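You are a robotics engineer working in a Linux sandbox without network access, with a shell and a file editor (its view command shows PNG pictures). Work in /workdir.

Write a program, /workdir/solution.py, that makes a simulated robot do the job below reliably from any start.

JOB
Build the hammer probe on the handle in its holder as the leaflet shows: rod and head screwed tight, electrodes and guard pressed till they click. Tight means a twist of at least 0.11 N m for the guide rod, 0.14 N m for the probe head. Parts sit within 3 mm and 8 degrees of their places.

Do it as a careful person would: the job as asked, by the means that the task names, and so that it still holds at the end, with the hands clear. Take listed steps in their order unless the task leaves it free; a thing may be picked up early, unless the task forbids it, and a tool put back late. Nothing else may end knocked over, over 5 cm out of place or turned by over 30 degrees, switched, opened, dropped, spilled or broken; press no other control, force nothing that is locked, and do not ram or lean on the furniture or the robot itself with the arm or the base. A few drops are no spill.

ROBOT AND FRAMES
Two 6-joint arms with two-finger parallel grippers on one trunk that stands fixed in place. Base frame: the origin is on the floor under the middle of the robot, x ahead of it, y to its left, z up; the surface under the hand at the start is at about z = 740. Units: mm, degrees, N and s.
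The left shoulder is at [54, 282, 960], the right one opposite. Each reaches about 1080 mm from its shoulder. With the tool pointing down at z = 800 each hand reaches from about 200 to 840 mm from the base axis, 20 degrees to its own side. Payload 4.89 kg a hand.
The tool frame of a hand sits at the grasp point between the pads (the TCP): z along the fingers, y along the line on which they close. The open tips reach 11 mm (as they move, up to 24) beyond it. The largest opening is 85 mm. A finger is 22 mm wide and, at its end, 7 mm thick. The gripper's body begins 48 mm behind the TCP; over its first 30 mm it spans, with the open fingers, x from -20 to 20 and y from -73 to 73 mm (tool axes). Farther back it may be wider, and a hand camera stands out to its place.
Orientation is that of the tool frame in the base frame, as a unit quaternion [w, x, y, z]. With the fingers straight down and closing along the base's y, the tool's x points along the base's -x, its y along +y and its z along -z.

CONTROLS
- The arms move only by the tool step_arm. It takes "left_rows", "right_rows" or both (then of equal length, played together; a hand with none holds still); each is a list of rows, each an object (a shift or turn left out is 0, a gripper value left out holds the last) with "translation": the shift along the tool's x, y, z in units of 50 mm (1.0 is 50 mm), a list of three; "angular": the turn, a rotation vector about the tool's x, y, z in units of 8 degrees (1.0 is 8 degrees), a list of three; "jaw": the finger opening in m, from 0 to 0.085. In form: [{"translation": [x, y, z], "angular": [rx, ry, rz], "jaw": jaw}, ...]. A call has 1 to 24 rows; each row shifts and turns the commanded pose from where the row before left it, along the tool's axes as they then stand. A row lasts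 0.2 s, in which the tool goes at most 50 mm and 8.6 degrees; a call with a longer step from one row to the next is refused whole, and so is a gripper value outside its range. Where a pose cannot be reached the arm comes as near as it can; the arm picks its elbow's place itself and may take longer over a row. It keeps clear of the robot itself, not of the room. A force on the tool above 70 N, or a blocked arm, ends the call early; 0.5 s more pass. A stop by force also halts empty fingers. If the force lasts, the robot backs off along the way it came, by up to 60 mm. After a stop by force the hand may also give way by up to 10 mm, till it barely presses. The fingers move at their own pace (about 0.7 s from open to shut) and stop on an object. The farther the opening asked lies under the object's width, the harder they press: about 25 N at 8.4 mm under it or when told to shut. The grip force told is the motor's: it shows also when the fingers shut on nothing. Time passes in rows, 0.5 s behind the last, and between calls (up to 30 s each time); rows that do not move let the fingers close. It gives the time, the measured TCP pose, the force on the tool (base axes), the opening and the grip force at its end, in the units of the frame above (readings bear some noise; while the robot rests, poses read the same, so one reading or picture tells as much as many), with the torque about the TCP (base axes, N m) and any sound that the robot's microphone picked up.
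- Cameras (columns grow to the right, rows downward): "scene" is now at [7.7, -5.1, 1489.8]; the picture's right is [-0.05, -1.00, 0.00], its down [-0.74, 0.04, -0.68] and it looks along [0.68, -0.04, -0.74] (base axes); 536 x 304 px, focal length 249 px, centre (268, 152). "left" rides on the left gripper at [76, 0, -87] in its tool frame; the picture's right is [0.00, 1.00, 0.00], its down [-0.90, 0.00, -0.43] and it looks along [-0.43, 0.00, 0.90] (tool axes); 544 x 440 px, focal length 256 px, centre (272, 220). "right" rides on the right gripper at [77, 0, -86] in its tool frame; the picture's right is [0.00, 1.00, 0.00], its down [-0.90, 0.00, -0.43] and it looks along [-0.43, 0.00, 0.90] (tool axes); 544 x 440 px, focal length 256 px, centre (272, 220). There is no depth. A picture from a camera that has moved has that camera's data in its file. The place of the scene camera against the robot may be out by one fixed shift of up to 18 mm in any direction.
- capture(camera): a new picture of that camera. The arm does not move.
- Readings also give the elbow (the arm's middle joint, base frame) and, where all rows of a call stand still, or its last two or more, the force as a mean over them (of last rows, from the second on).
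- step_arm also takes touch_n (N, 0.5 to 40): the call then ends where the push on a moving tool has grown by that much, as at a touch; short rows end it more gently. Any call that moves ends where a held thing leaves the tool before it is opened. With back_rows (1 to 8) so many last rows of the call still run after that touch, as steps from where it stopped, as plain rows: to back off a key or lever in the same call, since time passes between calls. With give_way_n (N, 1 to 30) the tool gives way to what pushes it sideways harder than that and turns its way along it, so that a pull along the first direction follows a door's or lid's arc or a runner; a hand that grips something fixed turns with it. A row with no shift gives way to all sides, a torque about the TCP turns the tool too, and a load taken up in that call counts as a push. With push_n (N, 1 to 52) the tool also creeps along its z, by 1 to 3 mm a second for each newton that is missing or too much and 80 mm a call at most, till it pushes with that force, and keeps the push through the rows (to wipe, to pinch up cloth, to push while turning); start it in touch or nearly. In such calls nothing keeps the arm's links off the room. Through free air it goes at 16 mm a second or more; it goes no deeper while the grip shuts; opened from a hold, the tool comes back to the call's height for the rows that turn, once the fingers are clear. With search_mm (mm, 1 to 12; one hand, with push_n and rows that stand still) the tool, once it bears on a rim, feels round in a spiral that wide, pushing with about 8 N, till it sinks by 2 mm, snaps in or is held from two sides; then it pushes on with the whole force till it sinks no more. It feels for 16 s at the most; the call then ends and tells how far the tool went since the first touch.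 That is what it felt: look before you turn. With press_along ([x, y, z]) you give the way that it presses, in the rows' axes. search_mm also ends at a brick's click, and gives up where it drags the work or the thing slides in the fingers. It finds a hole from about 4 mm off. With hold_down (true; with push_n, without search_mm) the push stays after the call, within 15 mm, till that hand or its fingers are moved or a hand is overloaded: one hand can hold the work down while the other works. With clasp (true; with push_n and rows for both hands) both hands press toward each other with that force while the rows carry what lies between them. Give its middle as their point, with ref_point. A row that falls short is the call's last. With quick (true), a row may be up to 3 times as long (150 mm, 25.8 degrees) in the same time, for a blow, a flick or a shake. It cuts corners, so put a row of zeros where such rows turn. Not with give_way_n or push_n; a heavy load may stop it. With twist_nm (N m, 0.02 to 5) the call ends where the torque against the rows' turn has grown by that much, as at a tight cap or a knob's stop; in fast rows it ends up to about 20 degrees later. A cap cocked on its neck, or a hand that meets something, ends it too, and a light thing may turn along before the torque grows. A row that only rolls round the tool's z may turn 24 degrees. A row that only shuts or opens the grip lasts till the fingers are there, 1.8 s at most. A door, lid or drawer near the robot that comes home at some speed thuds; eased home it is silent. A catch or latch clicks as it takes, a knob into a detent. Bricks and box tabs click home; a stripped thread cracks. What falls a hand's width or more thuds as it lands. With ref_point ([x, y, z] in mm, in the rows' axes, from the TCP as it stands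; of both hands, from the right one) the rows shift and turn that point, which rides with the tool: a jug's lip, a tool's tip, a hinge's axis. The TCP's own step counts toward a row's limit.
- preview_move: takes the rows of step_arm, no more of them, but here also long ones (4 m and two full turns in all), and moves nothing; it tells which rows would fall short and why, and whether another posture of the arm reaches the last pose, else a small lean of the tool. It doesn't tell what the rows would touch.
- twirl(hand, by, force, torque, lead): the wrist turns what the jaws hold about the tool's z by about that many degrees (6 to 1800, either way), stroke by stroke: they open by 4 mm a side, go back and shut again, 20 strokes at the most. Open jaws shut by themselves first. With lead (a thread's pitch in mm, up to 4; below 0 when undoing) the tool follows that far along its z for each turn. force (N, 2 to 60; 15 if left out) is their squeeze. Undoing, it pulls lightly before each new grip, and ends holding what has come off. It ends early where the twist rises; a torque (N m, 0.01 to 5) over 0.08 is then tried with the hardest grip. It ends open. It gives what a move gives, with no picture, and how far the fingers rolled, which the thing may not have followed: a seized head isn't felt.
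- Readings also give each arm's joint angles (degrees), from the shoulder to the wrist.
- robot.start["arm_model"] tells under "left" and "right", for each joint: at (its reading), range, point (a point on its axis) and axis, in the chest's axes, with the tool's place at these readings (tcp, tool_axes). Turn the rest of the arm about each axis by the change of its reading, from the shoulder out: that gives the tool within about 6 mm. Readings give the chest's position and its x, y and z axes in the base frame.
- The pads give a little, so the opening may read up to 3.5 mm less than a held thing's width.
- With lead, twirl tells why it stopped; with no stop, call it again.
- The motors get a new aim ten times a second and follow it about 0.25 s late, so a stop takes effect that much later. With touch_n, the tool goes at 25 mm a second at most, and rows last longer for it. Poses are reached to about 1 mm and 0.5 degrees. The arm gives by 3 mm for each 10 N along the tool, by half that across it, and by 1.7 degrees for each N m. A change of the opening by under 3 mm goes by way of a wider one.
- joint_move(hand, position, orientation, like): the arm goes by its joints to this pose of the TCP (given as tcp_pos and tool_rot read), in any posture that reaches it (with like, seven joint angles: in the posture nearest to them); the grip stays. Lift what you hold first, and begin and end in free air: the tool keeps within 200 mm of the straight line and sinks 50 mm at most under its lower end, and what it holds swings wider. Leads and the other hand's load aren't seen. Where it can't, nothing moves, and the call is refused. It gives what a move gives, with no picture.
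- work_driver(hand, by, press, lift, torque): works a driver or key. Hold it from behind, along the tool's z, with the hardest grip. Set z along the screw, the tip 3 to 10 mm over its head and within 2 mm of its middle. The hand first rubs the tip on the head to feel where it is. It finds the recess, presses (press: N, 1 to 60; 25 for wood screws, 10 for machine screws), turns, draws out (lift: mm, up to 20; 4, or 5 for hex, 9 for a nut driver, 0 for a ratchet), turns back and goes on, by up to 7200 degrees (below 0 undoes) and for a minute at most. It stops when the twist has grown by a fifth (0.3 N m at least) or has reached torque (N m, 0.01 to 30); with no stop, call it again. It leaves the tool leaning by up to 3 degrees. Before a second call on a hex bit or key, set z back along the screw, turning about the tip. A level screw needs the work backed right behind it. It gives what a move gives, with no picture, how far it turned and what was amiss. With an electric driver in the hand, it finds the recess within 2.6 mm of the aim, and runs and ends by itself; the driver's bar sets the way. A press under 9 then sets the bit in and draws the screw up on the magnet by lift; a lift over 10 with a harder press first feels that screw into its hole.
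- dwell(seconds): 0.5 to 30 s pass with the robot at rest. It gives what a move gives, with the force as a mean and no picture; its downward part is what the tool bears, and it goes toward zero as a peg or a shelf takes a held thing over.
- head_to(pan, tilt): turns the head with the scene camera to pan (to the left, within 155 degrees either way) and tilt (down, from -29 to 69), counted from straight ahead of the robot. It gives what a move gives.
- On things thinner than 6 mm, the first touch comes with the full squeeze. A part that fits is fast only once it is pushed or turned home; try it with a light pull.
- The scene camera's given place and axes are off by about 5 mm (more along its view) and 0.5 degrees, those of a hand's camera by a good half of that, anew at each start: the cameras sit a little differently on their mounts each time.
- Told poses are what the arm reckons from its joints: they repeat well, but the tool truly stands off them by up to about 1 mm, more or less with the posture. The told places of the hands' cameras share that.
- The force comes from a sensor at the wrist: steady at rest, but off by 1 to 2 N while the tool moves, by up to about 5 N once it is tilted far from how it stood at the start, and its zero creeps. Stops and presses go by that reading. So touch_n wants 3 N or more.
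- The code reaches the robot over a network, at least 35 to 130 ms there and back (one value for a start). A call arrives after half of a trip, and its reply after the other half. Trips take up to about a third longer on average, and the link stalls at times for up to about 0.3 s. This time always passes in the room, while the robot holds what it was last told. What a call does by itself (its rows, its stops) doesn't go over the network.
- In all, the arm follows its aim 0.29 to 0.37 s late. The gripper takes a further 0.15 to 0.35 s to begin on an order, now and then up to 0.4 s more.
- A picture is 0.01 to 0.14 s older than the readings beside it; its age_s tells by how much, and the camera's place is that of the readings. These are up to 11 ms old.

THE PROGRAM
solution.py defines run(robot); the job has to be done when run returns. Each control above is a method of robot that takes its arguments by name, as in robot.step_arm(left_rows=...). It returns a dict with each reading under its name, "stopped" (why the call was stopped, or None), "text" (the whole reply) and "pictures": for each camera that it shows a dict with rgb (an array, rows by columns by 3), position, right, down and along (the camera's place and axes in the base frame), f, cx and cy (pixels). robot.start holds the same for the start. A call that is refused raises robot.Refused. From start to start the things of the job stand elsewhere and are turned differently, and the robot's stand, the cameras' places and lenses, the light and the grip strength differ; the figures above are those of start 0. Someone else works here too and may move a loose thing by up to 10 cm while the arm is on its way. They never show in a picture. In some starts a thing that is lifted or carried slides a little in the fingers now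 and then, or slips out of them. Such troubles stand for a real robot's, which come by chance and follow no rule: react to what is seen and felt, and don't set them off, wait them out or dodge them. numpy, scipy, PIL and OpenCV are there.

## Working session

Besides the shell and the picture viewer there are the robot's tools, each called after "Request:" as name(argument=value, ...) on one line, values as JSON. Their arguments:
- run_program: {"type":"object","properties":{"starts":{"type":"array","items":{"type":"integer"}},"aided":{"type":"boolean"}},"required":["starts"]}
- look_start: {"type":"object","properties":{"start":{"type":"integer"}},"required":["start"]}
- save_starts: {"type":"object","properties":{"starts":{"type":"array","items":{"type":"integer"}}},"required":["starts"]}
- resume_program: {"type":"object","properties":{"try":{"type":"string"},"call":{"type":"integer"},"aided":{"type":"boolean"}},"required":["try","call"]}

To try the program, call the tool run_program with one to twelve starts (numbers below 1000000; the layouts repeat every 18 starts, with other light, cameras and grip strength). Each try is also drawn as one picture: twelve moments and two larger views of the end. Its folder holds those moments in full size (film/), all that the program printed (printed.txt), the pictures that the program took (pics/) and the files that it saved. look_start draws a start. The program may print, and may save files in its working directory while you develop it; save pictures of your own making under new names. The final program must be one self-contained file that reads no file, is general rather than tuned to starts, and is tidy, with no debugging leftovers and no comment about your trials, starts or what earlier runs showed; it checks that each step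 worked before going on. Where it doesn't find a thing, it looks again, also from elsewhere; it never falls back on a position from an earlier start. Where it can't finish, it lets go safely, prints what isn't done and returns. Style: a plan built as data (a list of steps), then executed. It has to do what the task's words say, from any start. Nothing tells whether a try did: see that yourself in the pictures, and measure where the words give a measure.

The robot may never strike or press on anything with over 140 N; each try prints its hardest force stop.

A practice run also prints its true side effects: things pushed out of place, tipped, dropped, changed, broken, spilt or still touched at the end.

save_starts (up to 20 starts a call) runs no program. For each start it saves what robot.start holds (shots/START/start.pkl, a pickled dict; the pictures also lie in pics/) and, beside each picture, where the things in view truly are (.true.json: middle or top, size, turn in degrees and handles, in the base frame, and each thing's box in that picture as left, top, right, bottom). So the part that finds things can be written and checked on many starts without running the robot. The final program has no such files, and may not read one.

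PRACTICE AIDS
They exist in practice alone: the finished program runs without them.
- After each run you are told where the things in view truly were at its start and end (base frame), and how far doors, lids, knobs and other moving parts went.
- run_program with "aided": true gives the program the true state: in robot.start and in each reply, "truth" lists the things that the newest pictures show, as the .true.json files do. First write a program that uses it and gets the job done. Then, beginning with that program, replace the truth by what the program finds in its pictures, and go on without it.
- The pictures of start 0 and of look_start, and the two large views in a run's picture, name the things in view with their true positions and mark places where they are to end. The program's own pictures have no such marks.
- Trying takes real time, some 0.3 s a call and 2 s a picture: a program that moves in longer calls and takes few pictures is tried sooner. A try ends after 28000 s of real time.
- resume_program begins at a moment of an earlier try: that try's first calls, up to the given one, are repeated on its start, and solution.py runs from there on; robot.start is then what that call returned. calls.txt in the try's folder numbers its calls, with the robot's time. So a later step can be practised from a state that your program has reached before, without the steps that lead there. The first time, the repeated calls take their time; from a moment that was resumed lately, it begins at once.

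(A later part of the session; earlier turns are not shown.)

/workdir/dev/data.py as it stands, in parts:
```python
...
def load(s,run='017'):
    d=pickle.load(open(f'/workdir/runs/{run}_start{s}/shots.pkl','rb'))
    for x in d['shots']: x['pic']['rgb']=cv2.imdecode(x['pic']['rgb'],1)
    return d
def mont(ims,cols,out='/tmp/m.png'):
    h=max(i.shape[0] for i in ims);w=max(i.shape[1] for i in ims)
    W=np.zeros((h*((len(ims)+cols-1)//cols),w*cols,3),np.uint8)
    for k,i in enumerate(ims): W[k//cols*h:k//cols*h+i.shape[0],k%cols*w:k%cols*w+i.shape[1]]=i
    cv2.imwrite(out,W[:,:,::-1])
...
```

```bash
cd /workdir && cat src/40_cell.py dev/build.py dev/collect1.py dev/fake.py dev/data.py dev/t_cal.py dev/t_dims.py dev/list.py
```

```text
# ------------------------------------------------------------------------------------ the work place

SIGHT = unit(np.array([-0.2, 0, 1]))  # the way from a hand's camera that the fingers leave free


class Cell:
    """The robot, and what is known of the things before it."""

    def __init__(self, robot):
        self.robot, self.readings = robot, dict(robot.start)
        self.arms = [Arm(self, 'left'), Arm(self, 'right')]
        self.random = np.random.default_rng(0)
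        self.sounds = []
        self.board = None   # the board's frame
        self.holder = None
        self.probe = []     # the handle and what is built on it, from the bottom up
        self.loose = []     # the parts that lie about

    def call(self, control, **arguments):
        """Use a control and keep its readings. Tells why it was stopped, if it was."""
        reply = getattr(self.robot, control)(**arguments)
        self.readings.update(reply)
        for line in reply['text'].splitlines():
            if line.startswith('heard:'):
                self.sounds += line[6:].replace(',', ' ').split()
        return reply['stopped'] or ''

    def other(self, arm):
        return self.arms[arm is self.arms[0]]

    def solids(self, without=()):
        if self.board is None:
            return Solids(boxes(np.eye(4), [((800, 0, 0), (600, 900, 880)), ((1150, 0, 0), (220, 900, 1020))]))
        items = boxes(self.board, (TABLE, BOARD, *FITTINGS, *KEEP_OUT))
        for body in (self.holder, *self.probe, *self.loose):
            if body not in without:
                items += body.solids()
        return Solids(items)

    def viewpoint(self, arm, target, distance, slant=(0, 50), unlike=(), without=()):
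        """The nearest free pose from which the arm's camera sees the target at that distance and slant
        from the upright, and from another side than the cameras at the places in unlike."""
        turns = np.array([pointing(yaw, lean) for yaw in range(0, 360, 20) for lean in (-25, -10, 0, 15, 30, 45)])
        eyes = target - distance * turns[:, :3, :3] @ SIGHT
        poses = turns.copy()
        poses[:, :3, 3] = eyes - turns[:, :3, :3] @ CAMERA
        postures, good = arm.solve(poses)
        slants = angle(eyes - target, Z)
        good &= (slants >= slant[0]) & (slants <= slant[1])
        for eye in unlike:
            good &= angle(eyes - target, eye - target) > 30
        solids, screens, others = self.solids(), self.solids(without), self.other(arm).present_balls()
        for k in np.argsort(arm.effort(postures)):
            if good[k] and arm.clearance(postures[k][None], arm.gap, solids, others, arm.load) > TRAVEL_MARGIN + 4:
                ray = np.linspace(target, eyes[k], 24)[5:]
                if self.board is None or min(screens.distance(ray).min(), (cdist(ray, others[:, :3]) - others[:, 3]).min()) > 12:
                    return poses[k]
        return None


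import glob,sys
src=''.join(open(f).read() for f in sorted(glob.glob('/workdir/src/*.py')))
open('/workdir/dev/sol.py','w').write(src.rstrip()+'\n')
for t in sys.argv[1:]: src+='\n\n'+open(t).read()
open('/workdir/solution.py','w').write(src.rstrip()+'\n')
import pickle,time
def run(robot):
    c=Cell(robot); shots=[]; t0=time.time()
    def snap(arm,tag):
        r=robot.capture(camera=arm.name); pic=dict(r['pictures'][arm.name])
        pic['rgb']=cv2.imencode('.png',pic['rgb'])[1]
        shots.append(dict(pic=pic,tag=tag,arm=arm.name,truth=r['truth'],read={k:v for k,v in c.readings.items() if k not in('pictures','truth')}))
        return r['truth'],pic['position']
    T={}
    def note(tr):
        for t in tr: T[t['name'],round(t['centre'][0],-1),round(t['centre'][1],-1)]=t
    note(robot.start['truth'])
    try:
        for arm in c.arms:
            for x in (600,820):
                p=c.viewpoint(arm,np.array([x,150*arm.side,750.]),400,slant=(0,28))
                arm.travel(p); note(snap(arm,'survey')[0])
            arm.park()
        SH={'buffer':BUFFER,'weight':WEIGHT,'head':HEAD,'electrode':ELECTRODE,'guard':GUARD,'rod':ROD}
        H=[t for t in T.values() if t['name']=='probe handle'][0]['centre']
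        c.board=shift((H[0],H[1],749)); c.holder=Body(HOLDER,c.board); c.probe=[Body(HANDLE,c.board)]
        for t in T.values():
            s=SH.get(t['name'].split()[-1])
            if s is None: continue
            R=turn(90*X) if s is ROD else turn(Y*t['tilt']*np.sign(t['centre'][0]-H[0]))
            b=Body(s,shift(t['centre'])@R@shift(-Z*s.height/2))
            if all(norm(b.middle-o.middle)>8 for o in c.loose): c.loose.append(b)
        for arm in c.arms:
            seen=[]
            for dist,sl in ((170,(0,15)),(190,(35,60)),(260,(20,45)),(180,(35,60)),(170,(20,45)),(240,(30,60))):
                tgt=c.probe[0].at(55)
                p=c.viewpoint(arm,tgt,dist,slant=sl,unlike=seen,without=c.probe+[c.holder])
                if p is None: print('no calibration view',arm.name,dist,sl); continue
                arm.travel(p); seen.append(snap(arm,'calib')[1])
            for b in c.loose:
                if min(c.arms,key=lambda a:norm(a.shoulder-b.middle)) is not arm: continue
                seen=[]
                for k in range(2):
                    p=c.viewpoint(arm,b.middle,180,unlike=seen,without=[b])
                    if p is None: print('no view',b.shape.name,b.middle,k); continue
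                    arm.travel(p); seen.append(snap(arm,(b.shape.name,tuple(b.middle.round())))[1])
            arm.park()
    except Failed as e: print('FAILED',e)
    pickle.dump(dict(shots=shots,truth=list(T.values())),open('shots.pkl','wb'))
    print('sim',c.readings['t'],'real',round(time.time()-t0),'cpu',round(time.process_time()),len(shots))
# kinematic stand-in for the robot: checks the planning code offline
import pickle,json,numpy as np,sys
from scipy.spatial.transform import Rotation as Rot
class Fake:
    class Refused(Exception): pass
    def __init__(s,n):
        s.start=pickle.load(open(f'/workdir/shots/{n}/start.pkl','rb')); s.r={k:v for k,v in s.start.items() if k!='pictures'}
        T={}
        for c in('scene','left','right'):
            for t in json.load(open(f'/workdir/shots/{n}/pics/000_{c}.true.json'))['things']: T[(t['name'],tuple(t['centre']))]=t
        s.start['truth']=list(T.values()); s.P={}
        for h in('left','right'):
            P=np.eye(4);P[:3,3]=s.r[h+'_tcp_pos'];P[:3,:3]=Rot.from_quat(np.roll(s.r[h+'_tool_rot'],-1)).as_matrix(); s.P[h]=P
        s.calls=0
    def step_arm(s,left_rows=(),right_rows=(),**k):
        s.calls+=1
        for h,rows in(('left',left_rows),('right',right_rows)):
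            assert len(rows)<=24
            for r in rows:
                t=np.array(r.get('translation',[0,0,0]))*50;a=np.array(r.get('angular',[0,0,0]))*8
                assert np.linalg.norm(t)<=50 and (np.linalg.norm(a)<=8.6 or (abs(a[2])<=24 and not a[:2].any())),(t,a)
                D=np.eye(4);D[:3,3]=t;D[:3,:3]=Rot.from_rotvec(a,degrees=True).as_matrix(); s.P[h]=s.P[h]@D
                if 'jaw' in r: s.r[h+'_finger_gap']=r['jaw']*1000; s.r['t']+=0.7
            s.r['t']+=0.2*len(rows)+0.3
            s.r[h+'_tcp_pos']=s.P[h][:3,3].round(1).tolist(); s.r[h+'_tool_rot']=np.roll(Rot.from_matrix(s.P[h][:3,:3]).as_quat(),1).round(3).tolist()
        return dict(s.r,stopped=None,text='')
    def capture(s,camera):
        pic=dict(s.start['pictures'][camera]); pic['position']=(s.P[camera]@[76.5,0,-86.5,1])[:3]
        return dict(pictures={camera:pic},truth=s.start['truth'],stopped=None,text='')
import pickle,glob,cv2,numpy as np,sys
sys.path.insert(0,'/workdir/dev')
from sol import *
STARTS=[0,2,3,5,7,8,9,12,13,15,17,29]
class FR: pass
def load(s,run='017'):
    d=pickle.load(open(f'/workdir/runs/{run}_start{s}/shots.pkl','rb'))
    for x in d['shots']: x['pic']['rgb']=cv2.imdecode(x['pic']['rgb'],1)
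    return d
def mont(ims,cols,out='/tmp/m.png'):
    h=max(i.shape[0] for i in ims);w=max(i.shape[1] for i in ims)
    W=np.zeros((h*((len(ims)+cols-1)//cols),w*cols,3),np.uint8)
    for k,i in enumerate(ims): W[k//cols*h:k//cols*h+i.shape[0],k%cols*w:k%cols*w+i.shape[1]]=i
    cv2.imwrite(out,W[:,:,::-1])
import types
def cell_of(s):
    st=pickle.load(open(f'/workdir/shots/{s%18}/start.pkl','rb'))
    return Cell(types.SimpleNamespace(start=st))
def view_of(c,x):
    c.readings.update(x['read']); arm=c.arms[x['arm']=='right']
    v=View(x['pic'],arm,np.concatenate([a.present_balls() for a in c.arms])); v.shot=x; v.raw=x['pic']['rgb']; return v
def draw(v,body,z=4,half=70,reach=2,model=None,found=False):
    P=inv(v.pose)@body.pose
    pts,nor,off,cl=match(v,model or partial(outline,body.shape),P,reach)
    c=v.pixels(apply(inv(v.pose),body.middle)).round().astype(int); o=c-half
    M=np.float32([[z,0,-o[0]*z+(z-1)/2],[0,z,-o[1]*z+(z-1)/2]])
    im=cv2.warpAffine(v.raw,M,(2*half*z,2*half*z),flags=cv2.INTER_CUBIC)
    for p,n,f,k in zip(v.pixels(apply(P,pts)),nor,off,cl):
        q=(M@[*p,1]).round().astype(int)
        cv2.circle(im,q,1,(0,255,0) if abs(f)<0.8 and k>0.3 else (255,0,255),-1)
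    return im
def true_of(x,name):
    return [t for t in x['truth'] if t['name'].split()[-1]==name.split()[-1]]
from data import *
import time
ST=joined((HOLDER,0,0),(HANDLE,0,0))
ims=[]; out={}
for s in STARTS:
    d=load(s); c=cell_of(s)
    H=[t for t in d['truth'] if t['name']=='probe handle'][0]['centre']
    for arm in c.arms:
        V=[view_of(c,x) for x in d['shots'] if x['tag']=='calib' and x['arm']==arm.name]
        t=time.time(); b,sc=calibrate(arm,V,Body(ST,shift((H[0],H[1],749))))
        print(s,arm.name,len(V),'f %.0f'%V[0].focal,arm.mount[:3,3].round(2),rotvec_of(arm.mount).round(2),'H',(b.pose[:3,3]-(H[0],H[1],749)).round(2),'%.2f %.2fs'%(sc,time.time()-t))
        out[s,arm.name]=(arm.mount,b.pose)
        if s in (0,3) and arm.name=='left': ims+=[draw(v,b,3,85) for v in V[:3]]
mont(ims,3); pickle.dump(out,open('/tmp/cal.pkl','wb'))
from data import *
import collections
cal=pickle.load(open('/tmp/cal.pkl','rb'))
SH={s.name:s for s in(ROD,BUFFER,WEIGHT,HEAD,ELECTRODE,GUARD)}
ST=joined((HOLDER,0,0),(HANDLE,0,0))
def true_body(t,shape,H):
    R=turn(90*X) if shape is ROD else turn(Y*t['tilt']*np.sign(t['centre'][0]-H[0]))@turn(Z*t['yaw'])
    return Body(shape,shift(t['centre'])@R@shift(-Z*shape.height/2))
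def fits():
    F=collections.defaultdict(list)
    for s in STARTS:
        d=load(s); c=cell_of(s)
        H=[t for t in d['truth'] if t['name']=='probe handle'][0]['centre']
        for a in c.arms:
            a.mount=cal[s,a.name][0]
            F['probe'].append((s,Body(ST,cal[s,a.name][1]),[view_of(c,x) for x in d['shots'] if x['tag']=='calib' and x['arm']==a.name][:3],None,0))
        for tag in dict.fromkeys(x['tag'] for x in d['shots'] if isinstance(x['tag'],tuple)):
            V=[view_of(c,x) for x in d['shots'] if x['tag']==tag]
            T=[t for v in V for t in true_of(v.shot,tag[0]) if norm(np.array(t['centre'])-tag[1])<4]
            if len(T)<1 or (s==13 and 'weight' in tag[0]): continue
            b0=true_body(T[0],SH[tag[0]],H); b,sc=refine(b0,V,reaches=(4,3,2,2))
            F[tag[0]].append((s,b,V,b0,sc))
    return F
def evidence(items,x0=0,rmax=None,zr=None):
    sh=items[0][1].shape; rs=np.arange(0.5,(rmax or sh.radius)+4,0.25); zs=np.arange(*(zr or(-4,sh.height+4)),0.25)
    S=np.zeros((len(zs),len(rs))); N=S+1e-3
    th=np.linspace(0,2*np.pi,20,endpoint=False)
    Zs,Rs,Th=np.meshgrid(zs,rs,th,indexing='ij')
    P=np.stack([x0+Rs*np.cos(Th),Rs*np.sin(Th),Zs],-1).reshape(len(zs),-1,3); Tn=np.stack([-np.sin(Th),np.cos(Th),0*Th],-1).reshape(P.shape)
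    for s,b,V,_,_ in items[:14]:
        for v in V:
            T=inv(v.pose)@b.pose; px=v.pixels(apply(T,P)); n=unit(v.pixels(apply(T,P+0.1*Tn))-px)[...,::-1]*(1,-1)
            g=norm(v.sample(v.image,px+0.5*n,cv2.INTER_CUBIC)-v.sample(v.image,px-0.5*n,cv2.INTER_CUBIC),axis=-1)
            S+=np.minimum(g,50).reshape(Zs.shape).mean(-1); N+=1
    E=S/N; im=cv2.resize((np.clip(E/E.max(),0,1)**1.5*255).astype(np.uint8),None,fx=2.5,fy=2.5,interpolation=cv2.INTER_CUBIC); im=cv2.applyColorMap(im,cv2.COLORMAP_INFERNO)[:,:,::-1].copy()
    for x,z,r in {(x, z, r) for x, low, high, *radii in sh.tubes for z in (low, high) for r in radii if r}|set(sh.rings):
        if x==x0: cv2.drawMarker(im,(int((r-rs[0])*10+1),int((z-zs[0])*10+1)),(0,255,0),cv2.MARKER_CROSS,7,1)
    pk=(E==ndimage.maximum_filter(E,7))&(E>0.4*E.max())
    print(sh.name,[(float(rs[j]),float(zs[i]),int(E[i,j])) for i,j in zip(*np.nonzero(pk))])
    return im[::-1]
if __name__=='__main__':
    F=fits()
    for n,it in F.items():
        if n=='probe': continue
        e=np.array([[*(b.middle-b0.middle),angle(b.axis,b0.axis),sc] for s,b,V,b0,sc in it])
        print(n,len(e),'mean',e.mean(0).round(2),'sd',e.std(0).round(2),'max',np.abs(e).max(0).round(2))
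    ims=[evidence(F[n]) for n in('probe','buffer','slide weight','probe head','electrode','guard')]+[evidence(F['probe head'],12.5,6,(10,34))]
    h=max(i.shape[0] for i in ims)
    cv2.imwrite('/tmp/m.png',np.hstack([np.pad(i,((h-len(i),0),(0,6),(0,0)),constant_values=90) for i in ims])[:,:,::-1])
import json,pickle,glob,numpy as np
for s in range(18):
    T={}
    for c in('scene','left','right'):
        for t in json.load(open(f'shots/{s}/pics/000_{c}.true.json'))['things']:
            T[(t['name'],tuple(t['centre']))]=t
    st=pickle.load(open(f'shots/{s}/start.pkl','rb'))
    out=[]
    for (n,c),t in sorted(T.items()):
        k=n.split()[-1]
        if k in('t-shirt','top','board','rod'): continue
        out.append('%s(%d,%d%s%s)'%(k[:3],c[0],c[1],',T' if t['foot_top_z'][0]<747 else '',',%d°'%t['tilt'] if t['tilt'] else ''))
    print(s,' '.join(out),np.round(st['left_tcp_pos']),np.round(st['right_tcp_pos']))
```

```bash
cd /workdir && python dev/list.py && cat dev/base.py && cat dev/e12.py
```

```text
0 ele(588,-78) ele(800,27) gua(864,56,T,17°) han(710,30) hea(763,162) buf(520,53) buf(744,-243) wei(783,93) [ 556.  263. 1038.] [ 622. -259. 1070.]
1 ele(771,69) ele(906,-274,T) gua(696,-119) han(760,-20) hea(789,-177) buf(569,-195) buf(725,215) wei(841,123) [ 536.  165. 1026.] [ 548. -320. 1115.]
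2 ele(556,-114) ele(569,-56) gua(498,-112,T,19°) han(710,80) hea(740,-97) buf(682,262) buf(836,-27) wei(598,37) [ 664.  417. 1086.] [ 530. -182. 1087.]
3 ele(726,-420) ele(792,-151) gua(612,-158) han(710,-120) hea(885,-207,T) buf(672,-22) buf(846,23) wei(729,170) [ 685.  296. 1043.] [ 615. -302. 1069.]
4 ele(692,-167) ele(779,-140) gua(583,-46) han(710,-20) hea(823,149) buf(567,-153) buf(792,-43) wei(679,124) [ 525.  198. 1069.] [ 584. -261. 1082.]
5 ele(657,-295) gua(627,-154) han(760,-20) hea(771,-172) buf(575,-219) buf(595,14) wei(933,116,T) [ 518.  213. 1082.] [ 656. -324. 1081.]
6 ele(584,92) ele(810,-202) gua(630,66) han(710,80) hea(533,1) buf(642,-18) buf(802,6) wei(801,265) [ 668.  289. 1054.] [ 646. -273. 1092.]
7 ele(501,-110,T) ele(603,-99) gua(757,-208) han(710,-20) hea(841,-24) buf(819,-291) buf(857,-148,T,31°) wei(530,59) [ 573.  254. 1062.] [ 564. -281. 1080.]
8 ele(657,-166) ele(799,-160) gua(666,-25) han(760,-70) hea(542,-150,T,14°) buf(675,-352) buf(708,155) wei(822,161) [ 688.  335. 1042.] [ 585. -271. 1074.]
9 ele(524,-150) ele(825,-306) gua(758,-357) han(710,-70) hea(828,-127) buf(506,33,T,45°) buf(525,-213) wei(683,150) [ 508.  238. 1054.] [ 587. -308. 1079.]
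10 ele(561,-131) ele(792,-112) gua(881,-274,T) han(710,-70) hea(625,-109) buf(550,-248) buf(588,-15) wei(656,168) [ 506.  240. 1052.] [ 677. -384. 1091.]
11 ele(596,17) ele(646,-33) gua(741,-230) han(710,30) hea(720,-37) buf(656,-86) buf(696,200) wei(593,297) [ 496.  352. 1129.] [ 550. -106. 1075.]
12 ele(562,52) ele(696,149) gua(815,15) han(710,80) hea(857,-164,T,21°) buf(519,185) buf(790,91) wei(599,6) [ 633.  317. 1052.] [ 542. -242. 1044.]
13 ele(627,-126) ele(672,7) gua(598,-182) han(710,-20) hea(500,38,T,18°) buf(722,-80) buf(826,176) wei(764,237) [ 603.  205. 1062.] [ 621. -251. 1115.]
14 ele(577,24) ele(762,86) gua(580,-98) han(710,30) hea(889,-18,T) buf(641,-26) buf(830,175) wei(832,272) [ 633.  429. 1035.] [ 620. -143. 1045.]
15 ele(551,-17,T) ele(687,-197) gua(879,-144) han(760,-20) hea(916,98,T,15°) buf(573,42) buf(862,-45) wei(686,76) [ 524.  200. 1048.] [ 582. -206. 1063.]
16 ele(615,-110) ele(696,-217) gua(840,-302) han(710,-20) hea(842,15) buf(667,-143) wei(513,168) [ 519.  212. 1126.] [ 639. -255. 1075.]
17 ele(493,211,T) ele(841,-29) gua(673,204) han(710,130) hea(789,74) buf(503,-33,T,31°) buf(604,20) wei(648,343) [ 506.  397. 1127.] [ 553.  -93. 1117.]
import numpy as np, cv2, json, pickle
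from scipy.spatial.transform import Rotation as Rot
np.set_printoptions(suppress=True,precision=2)
def unit(v):
    v=np.asarray(v,float); return v/np.linalg.norm(v)
def quat2R(q):
    return Rot.from_quat([q[1],q[2],q[3],q[0]]).as_matrix()
def R2quat(R):
    q=Rot.from_matrix(R).as_quat(); return [float(q[3]),float(q[0]),float(q[1]),float(q[2])]
def rv(v): return Rot.from_rotvec(np.radians(np.asarray(v,float))).as_matrix()
DOWN=np.diag([-1.,1,-1])
def down(yaw=0,pitch=0):
    return rv([0,0,yaw])@rv([0,-pitch,0])@DOWN
CAM=np.array([76.5,0,-86.5]); 
def A(*v): return np.array(v,float)
def brief(r,h):
    keep=[l for l in r['text'].split('\n') if not l.startswith(('left' if h=='right' else 'right','chest','head pan',h+'_elbow',h+'_tool_rot',h+' joints',h+'_joint'))]
    return ' | '.join(keep).replace(h+'_','')
class Bot:
    def __init__(s,robot):
        s.r=robot; s.last=robot.start; s.n=0
        s.cmd={h:s.pose(h) for h in('left','right')}
    def call(s,name,**k):
        r=getattr(s.r,name)(**k); s.last={**s.last,**r}; return r
    def act(s,h,name,sync=True,**k):
        r=s.call(name,**k); print('#',name,{a:b for a,b in k.items() if 'rows' not in a},'\n    ',brief(r,h))
        if sync: s.cmd[h]=s.pose(h)
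        return r
    def pose(s,h):
        return np.array(s.last[h+'_tcp_pos'],float),quat2R(s.last[h+'_tool_rot'])
    def rows(s,h,p,R,speed=45,turn=8,jaw=None,start=None):
        p0,R0=start or s.cmd[h]
        p=np.asarray(p,float)
        w=Rot.from_matrix(R0.T@R).as_rotvec()
        n=int(max(1,np.ceil(np.linalg.norm(p-p0)/speed),np.ceil(np.degrees(np.linalg.norm(w))/turn)))
        out=[]
        for i in range(n):
            Ri=R0@Rot.from_rotvec(w*i/n).as_matrix()
            row={'translation':(Ri.T@(p-p0)/n/50).tolist(),'angular':(np.degrees(w)/n/8).tolist()}
            if jaw is not None: row['jaw']=jaw/1000
            out.append(row)
        return out
    def move(s,h,p,R=None,speed=45,turn=8,jaw=None,**k):
        if R is None: R=s.cmd[h][1]
        rows=s.rows(h,p,R,speed,turn,jaw)
        s.cmd[h]=(np.asarray(p,float),R)
        for i in range(0,len(rows),24):
            r=s.call('step_arm',**{h+'_rows':rows[i:i+24]},**k)
            if r['stopped']: print('STOP',brief(r,h)); s.cmd[h]=s.pose(h); break
        pp,RR=s.pose(h)
        print('move',h,np.round(p,1),'err',np.round(pp-p,1), 'ang',np.degrees(Rot.from_matrix(RR@R.T).as_rotvec()),'F',r[h+'_ft_force'],'gap',r[h+'_finger_gap'],r.get('sound',''))
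        return r
    def jaw(s,h,g):
        return s.act(h,'step_arm',sync=False,**{h+'_rows':[{'jaw':g/1000}]})
    def snap(s,cam,name=None,show=None):
        r=s.call('capture',camera=cam)
        pic=r['pictures'][cam]
        if name:
            pickle.dump({'pic':pic,'truth':r.get('truth'),'read':{k:v for k,v in s.last.items() if k not in('pictures','truth')}},open(name+'.pkl','wb'))
            cv2.imwrite(name+'.png',pic['rgb'][:,:,::-1])
        if show: s.show(show)
        return pic
    def show(s,names):
        for t in s.last['truth']:
            if t["name"].split()[-1] in names.split(): print('   TRUE',t['name'],t['centre'],t['yaw'],t['tilt'],t['foot_top_z'],{k:v for k,v in t.items() if k not in('name','centre','size','yaw','tilt','foot_top_z','box')})
    def lookat(s,h,target,dist,R,row=150,**k):
        a=np.radians(25.4)
        ang=a+np.arctan((row-220)/256.)
        d=R@np.array([-np.sin(ang),0,np.cos(ang)])
        p=np.asarray(target,float)-d*dist-R@CAM
        return s.move(h,p,R,**k)
import time
def run(robot):
    b=Bot(robot)
    t0=time.time(); print('wall start',t0%10000)
    def st(tag,h):
        r=b.last; print(tag,'t',r['t'],r[h+'_tcp_pos'],'F',r[h+'_ft_force'],'T',r[h+'_ft_torque'],r[h+'_finger_gap'],r[h+'_grip_force'],[l[:200] for l in r['text'].split('\n') if not l.startswith(('left_','right_','chest','head','t:','left j','right j'))])
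    def true(n): return [t for t in b.last['truth'] if t['name'].split()[-1]==n]
    h='right'
    def go(p,R=None,**k):
        b.move(h,p,R,**k)
        if np.linalg.norm(b.pose(h)[0]-p)>1.5 and not b.last['stopped']:
            b.cmd[h]=b.pose(h); b.move(h,p,R,**k)
    b.move('left',[500,420,1060])
    go(A(600,-100,1000),down(0)); b.snap(h,'s0')
    T={n:true(n) for n in('head','guard','electrode')}
    def fresh(n,xy):
        return min(true(n),key=lambda t:np.hypot(t['centre'][0]-xy[0],t['centre'][1]-xy[1]))
    def pick(n,xy,dz,wide,jaw,name):
        go(A(xy[0],xy[1],900),down(0),jaw=wide); b.snap(h,name+'_0')
        t=fresh(n,xy); xy=t['centre'][:2]; z=t['foot_top_z'][0]+dz
        go(A(xy[0],xy[1],z+40),speed=30); b.move(h,[xy[0],xy[1],z],speed=15); b.snap(h,name+'_1')
        b.call('step_arm',**{h+'_rows':[{'jaw':jaw/1000}]}); st('grip',h)
        b.move(h,[xy[0],xy[1],z+30],speed=10)
        b.move(h,[xy[0],xy[1],900],speed=30); b.snap(h,name+'_2',n)
    H=T['head'][0]
    go(A(H['centre'][0],H['centre'][1],900)); b.snap(h,'h0'); H=true('head')[0]
    ya=H['yaw']; c=A(*H['centre'][:2],H['foot_top_z'][1]); u=A(np.cos(np.radians(ya)),np.sin(np.radians(ya)),0)
    yw=(ya+90)%180-90
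    E=sorted(T['electrode'],key=lambda t:np.hypot(t['centre'][0]-600,t['centre'][1]+100))
    for k,e in enumerate(E[:2]):
        name='electrode%d'%(k+1)
        pick('electrode',e['centre'],13+24,35,0,name)
        s=c+u*12.5*(1-2*k)
        go(A(s[0],s[1],900),down(yw)); go(s+A(0,0,37+5)); b.snap(h,name+'_3','electrode head')
        b.move(h,s+A(0,0,20),speed=2,touch_n=4); st('touch',h); b.snap(h,None,'electrode')
        if b.pose(h)[0][2]>s[2]+34:
            r=b.call('step_arm',right_rows=[{}]*2,push_n=8,search_mm=3); st('search',h); b.snap(h,None,'electrode head')
        for f in (8,12,16,20,25,32):
            r=b.call('step_arm',right_rows=[{}]*5,push_n=f); st('push %d'%f,h)
            if 'click' in r['text']: print(r['text'],r.keys()); break
        b.snap(h,name+'_4','electrode')
        b.call('step_arm',right_rows=[{'jaw':0.024}]); st('open',h); b.cmd[h]=b.pose(h)
        go(A(s[0],s[1],900)); b.snap(h,name+'_5','electrode')
    pick('guard',T['guard'][0]['centre'],56-22+17,70,0,'guard')
    go(A(c[0],c[1],900)); go(c+A(0,0,51+5)); b.snap(h,'guard_3','guard head')
    b.move(h,c+A(0,0,20),speed=2,touch_n=4); st('touch',h); b.snap(h,None,'guard head')
    r=b.call('step_arm',right_rows=[{}]*2,push_n=8,search_mm=3); st('search',h); b.snap(h,None,'guard head')
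    for f in (8,12,16,20,25,32,40):
        r=b.call('step_arm',right_rows=[{}]*5,push_n=f); st('push %d'%f,h)
        if 'click' in r['text']: break
    b.snap(h,'guard_4','guard head')
    b.call('step_arm',right_rows=[{'jaw':0.07}]); st('open',h); b.cmd[h]=b.pose(h)
    go(A(c[0],c[1],900)); b.snap(h,'guard_5','guard head')
    print('wall end',time.time()%10000,'sim',b.last['t'])
```

```bash
cd /workdir && cat dev/e10.py dev/e11.py; ls runs; ls runs/016* runs/015* runs/014* | head -80
```

```text
import time
def tip(g): return 11+13*(np.sqrt(57.15**2-(37.6-(85-g)/2)**2)-43)/14.1
def run(robot):
    b=Bot(robot)
    t0=time.time()
    def st(tag,h):
        r=b.last; print(tag,'t',r['t'],'real',round(time.time()-t0),r[h+'_tcp_pos'],'F',r[h+'_ft_force'],'T',r[h+'_ft_torque'],r[h+'_finger_gap'],r[h+'_grip_force'],[l for l in r['text'].split('\n') if not l.startswith(('left_','right_','chest','head','t:','left j','right j'))])
    home={'left':A(560,330,1060),'right':A(560,-330,1060)}
    b.move('right',[710,30,1020],down(0),jaw=45)
    b.move('right',home['right'])
    b.jaw('left',55)
    p,R=b.cmd['left']; b.move('left',p-R[:,2]*70+A(0,0,40))
    def pick(h,xy,z,wide,jaw,R,name):
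        b.move(h,[xy[0],xy[1],900],R,jaw=wide); b.snap(h,name+'_0')
        b.move(h,[xy[0],xy[1],z],speed=30); b.snap(h,name+'_1')
        b.call('step_arm',**{h+'_rows':[{'jaw':jaw/1000}]}); st('grip',h)
        b.move(h,[xy[0],xy[1],1030]); b.snap(h,name+'_2',name.rstrip('12'))
    def slide(h,z0,z1,wide,name):
        b.move(h,[710,30,1030]); b.move(h,[710,30,z0]); b.snap(h,name+'_3',name.rstrip('12'))
        b.move(h,[710,30,z1],speed=5,touch_n=6); st('down',h)
        b.call('step_arm',**{h+'_rows':[{'jaw':wide/1000}]}); st('open',h)
        b.move(h,[710,30,1030]); st('up',h); b.snap(h,name+'_4',name.rstrip('12')+' rod')
    pick('left',[520,53],774,45,22,down(0),'buffer1')
    slide('left',951+25+6,907,45,'buffer1')
    pick('left',[783,93],806,60,0,down(0),'weight')
    slide('left',951+57+6,905,60,'weight')
    b.move('left',home['left'])
    pick('right',[744,-243],774,45,22,down(0),'buffer2')
    slide('right',951+25+6,935,45,'buffer2')
    b.move('right',home['right'])
    b.move('left',[763,162,1030],down(0))
    pick('left',[763,162],772.5,66,0,down(0),'head')
    RR=down(80,50); g=A(710,30,804)-RR[:,2]*15
    b.move('right',g-RR[:,2]*70+A(0,0,80),RR,jaw=55); b.move('right',g-RR[:,2]*60); b.move('right',g,speed=15); b.jaw('right',0)
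    h='left'
    b.move(h,[710,30,1030],down(140)); b.move(h,[710,30,951+23.5+5]); b.snap(h,'head_3','head rod'); b.snap('right','head_3r')
    b.move(h,[710,30,960],speed=2,touch_n=5); st('touch',h)
    b.snap(h,None,'head rod')
    for i in range(10):
        j=b.last['left_joint angles'][6]; n=int((j+168)/24)
        b.call('step_arm',left_rows=[{'angular':[0,0,3]}]*n,push_n=4,twist_nm=0.1); st('turn j6=%.0f'%b.last['left_joint angles'][6],h)
        stop=b.last['stopped']
        b.snap(h,'head_t%d'%i,'head rod')
        if stop: break
        j=b.last['left_joint angles'][6]; n=int((168-j)/24)
        b.call('step_arm',left_rows=[{'jaw':0.054}])
        b.call('step_arm',left_rows=[{'angular':[0,0,-3]}]*n); st('back',h)
        b.call('step_arm',left_rows=[{'jaw':0}])
    for i in range(5):
        b.call('dwell',seconds=0.5); st('dwell %s'%b.last['right_ft_torque'],h)
        if i<4: b.call('step_arm',left_rows=[{'angular':[0,0,0.4]}])
    b.jaw(h,66); st('open %s'%b.last['right_ft_torque'],h)
    b.snap(h,'head_9','head rod handle')
import time
def run(robot):
    b=Bot(robot)
    t0=time.time()
    def st(tag,h):
        r=b.last; print(tag,'t',r['t'],r[h+'_tcp_pos'],'F',r[h+'_ft_force'],'T',r[h+'_ft_torque'],r[h+'_finger_gap'],r[h+'_grip_force'],[l[:70] for l in r['text'].split('\n') if not l.startswith(('left_','right_','chest','head','t:','left j','right j'))])
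    def true(n): return [t for t in b.last['truth'] if t['name'].split()[-1]==n]
    home={'left':A(560,330,1060),'right':A(560,-330,1060)}
    b.move('right',[710,30,1020],down(0),jaw=45)
    b.move('right',home['right'])
    b.jaw('left',55)
    p,R=b.cmd['left']; b.move('left',p-R[:,2]*70+A(0,0,40))
    def pick(h,xy,z,wide,jaw,R,name):
        for k in range(3):
            b.move(h,[xy[0],xy[1],900],R,jaw=wide); b.snap(h,name+'_0')
            xy=min([t['centre'][:2] for t in true(name.rstrip('12'))],key=lambda c:np.hypot(c[0]-xy[0],c[1]-xy[1]))
            b.move(h,[xy[0],xy[1],z+30],speed=30); b.move(h,[xy[0],xy[1],z],speed=15); b.snap(h,name+'_1')
            b.call('step_arm',**{h+'_rows':[{'jaw':jaw/1000}]}); st('grip',h)
            b.move(h,[xy[0],xy[1],z+30],speed=6)
            b.move(h,[xy[0],xy[1],1050],speed=30); b.snap(h,name+'_2',name.rstrip('12'))
            if b.last[h+'_finger_gap']>jaw+2: return
    pick('left',[763,162],772.5,66,0,down(0),'head')
    RR=down(80,50); g=A(710,30,804)-RR[:,2]*15
    b.move('right',g-RR[:,2]*70+A(0,0,80),RR,jaw=55); b.move('right',g-RR[:,2]*60); b.move('right',g,speed=15); b.jaw('right',0)
    h='left'
    b.move(h,[710,30,1030],down(140)); b.move(h,[710,30,951+23.5+5]); b.snap(h,'head_3','head rod'); b.snap('right','head_3r')
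    b.move(h,[710,30,960],speed=2,touch_n=5); st('touch',h)
    b.snap(h,None,'head rod')
    for i in range(10):
        j=b.last['left_joint angles'][6]; n=int((j+168)/24)
        b.call('step_arm',left_rows=[{'angular':[0,0,3]}]*n,push_n=4,twist_nm=0.1); st('turn j6=%.0f'%b.last['left_joint angles'][6],h)
        stop=b.last['stopped']
        b.snap(h,'head_t%d'%i,'head rod')
        if stop: break
        j=b.last['left_joint angles'][6]; n=int((168-j)/24)
        b.call('step_arm',left_rows=[{'jaw':0.054}])
        b.call('step_arm',left_rows=[{'angular':[0,0,-3]}]*n); st('back',h)
        b.call('step_arm',left_rows=[{'jaw':0}])
    for i in range(4):
        b.call('dwell',seconds=0.5); st('dwell %s'%b.last['right_ft_torque'],h)
        if i<3: b.call('step_arm',left_rows=[{'angular':[0,0,0.4]}])
    b.call('step_arm',left_rows=[{'jaw':0.066}]); st('open %s'%b.last['right_ft_torque'],h)
    b.snap(h,'head_9','head rod handle')
    b.cmd[h]=b.pose(h)
    b.move(h,[710,30,1050]); b.snap(h,'head_10')
    j=b.last['left_joint angles'][6]; n=int(abs(j)/24)
    if n: b.call('step_arm',left_rows=[{'angular':[0,0,3*np.sign(j)]}]*n)
    b.cmd[h]=b.pose(h)
    b.jaw('right',55); b.move('right',g-RR[:,2]*70+A(0,0,40)); b.move('right',home['right'],down(0))
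    b.move(h,[730,30,1020],down(0)); b.snap(h,'head_11','head'); H=true('head')[0]
    b.move(h,home[h],down(0))
    ya=H['yaw']; c=A(*H['centre'][:2],H['foot_top_z'][1]); u=A(np.cos(np.radians(ya)),np.sin(np.radians(ya)),0)
    yw=(ya+90)%180-90
    h='right'
    for k,(xy,R) in enumerate([([800,27],down(-90)),([588,-78],down(0))]):
        name='electrode%d'%(k+1)
        if k==0: b.move(h,[800,-60,1050],R); b.move(h,[800,27,1050])
        pick(h,xy,749+10.5+24,35,0,R,name)
        s=c+u*12.5*(1-2*k)
        b.move(h,s+A(0,0,70),down(yw)); b.move(h,s+A(0,0,34.5+4)); b.snap(h,name+'_3','electrode head')
        b.move(h,s+A(0,0,15),speed=2,touch_n=4); st('touch',h); b.snap(h,None,'electrode')
        for f in (8,14,20,28):
            r=b.call('step_arm',right_rows=[{}]*5,push_n=f); st('push %d'%f,h)
            if 'click' in r['text']: break
        b.snap(h,name+'_4','electrode')
        b.call('step_arm',right_rows=[{'jaw':0.024}]); b.cmd[h]=b.pose(h)
        b.move(h,s+A(0,0,90)); b.snap(h,name+'_5','electrode'); 
        if k==0: b.move(h,[588,-78,1050],down(0))
    b.move(h,home[h],down(0))
002_start1
003_start0
004_start0
005_start0
006_start18
007_start0
008_start0
009_start0
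010_start0
011_start0
012_start0
013_start0
014_start0
015_start0
016_start1
016_start10
016_start11
017_start0
017_start12
017_start13
017_start15
017_start17
017_start2
017_start29
017_start3
017_start5
017_start7
017_start8
017_start9
runs/014_start0:
buffer1_0.pkl
buffer1_0.png
buffer1_1.pkl
buffer1_1.png
buffer1_2.pkl
buffer1_2.png
buffer1_3.pkl
buffer1_3.png
buffer1_4.pkl
buffer1_4.png
buffer2_0.pkl
buffer2_0.png
buffer2_1.pkl
buffer2_1.png
buffer2_2.pkl
buffer2_2.png
buffer2_3.pkl
buffer2_3.png
buffer2_4.pkl
buffer2_4.png
calls.txt
film
film.png
head_0.pkl
head_0.png
head_1.pkl
head_1.png
head_2.pkl
head_2.png
head_3.pkl
head_3.png
head_3r.pkl
head_3r.png
head_9.pkl
head_9.png
head_t0.pkl
head_t0.png
head_t1.pkl
head_t1.png
pics
printed.txt
solution.py
weight_0.pkl
weight_0.png
weight_1.pkl
weight_1.png
weight_2.pkl
weight_2.png
weight_3.pkl
weight_3.png
weight_4.pkl
weight_4.png

runs/015_start0:
calls.txt
electrode1_0.pkl
electrode1_0.png
electrode1_1.pkl
electrode1_1.png
electrode1_2.pkl
electrode1_2.png
electrode1_3.pkl
electrode1_3.png
electrode1_4.pkl
electrode1_4.png
electrode1_5.pkl
electrode1_5.png
electrode2_0.pkl
electrode2_0.png
electrode2_1.pkl
electrode2_1.png
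electrode2_2.pkl
electrode2_2.png
electrode2_3.pkl
electrode2_3.png
electrode2_4.pkl
electrode2_4.png
electrode2_5.pkl
electrode2_5.png
```

```bash
cd /workdir/dev && cat > /tmp/a.py <<'E'
from data import *
ims=[]
for s in (0,3,9):
    d=load(s)
    ims+=[x['pic']['rgb'] for x in d['shots'] if x['tag']=='survey']
mont(ims,4)
E
PYTHONPATH=/workdir/dev python /tmp/a.py
```

```text
Traceback (most recent call last):
  File "/tmp/a.py", line 1, in <module>
    from data import *
  File "/workdir/dev/data.py", line 1, in <module>
    import pickle,glob,cv2,numpy as np,sys
ModuleNotFoundError: No module named 'cv2'
```

View /tmp/m.png

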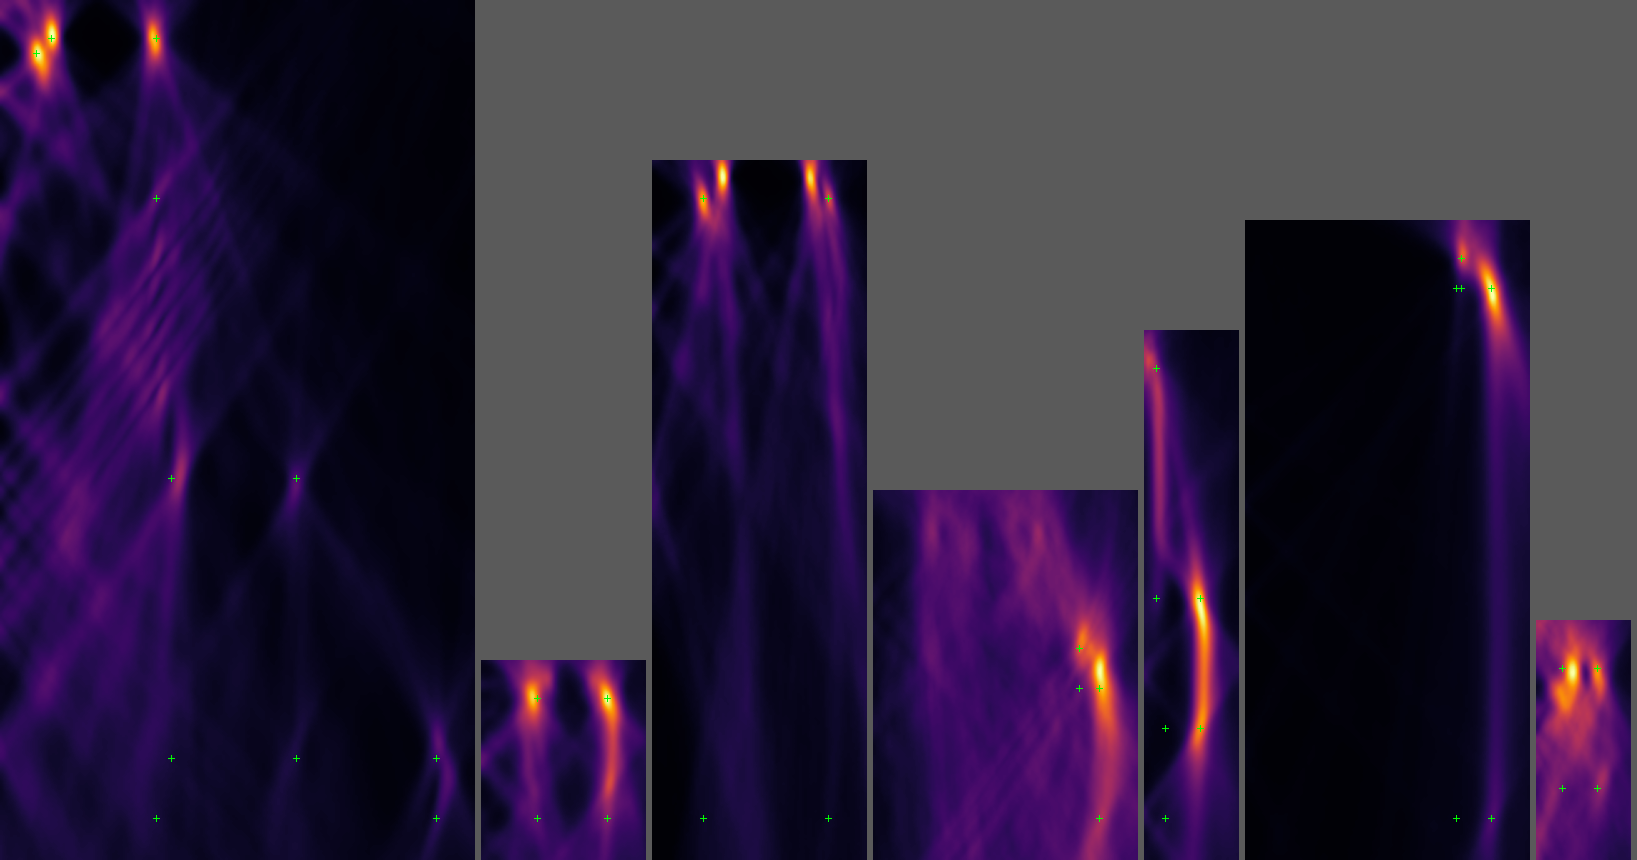

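```bash
cd /workdir/dev && echo $PYTHONPATH; cat > /workdir/dev/py <<'E'
#!/bin/bash
PYTHONPATH=/workdir/dev:$PYTHONPATH exec python "$@"
E
chmod +x /workdir/dev/py; ./py /tmp/a.py
```

```text
(no output)
```

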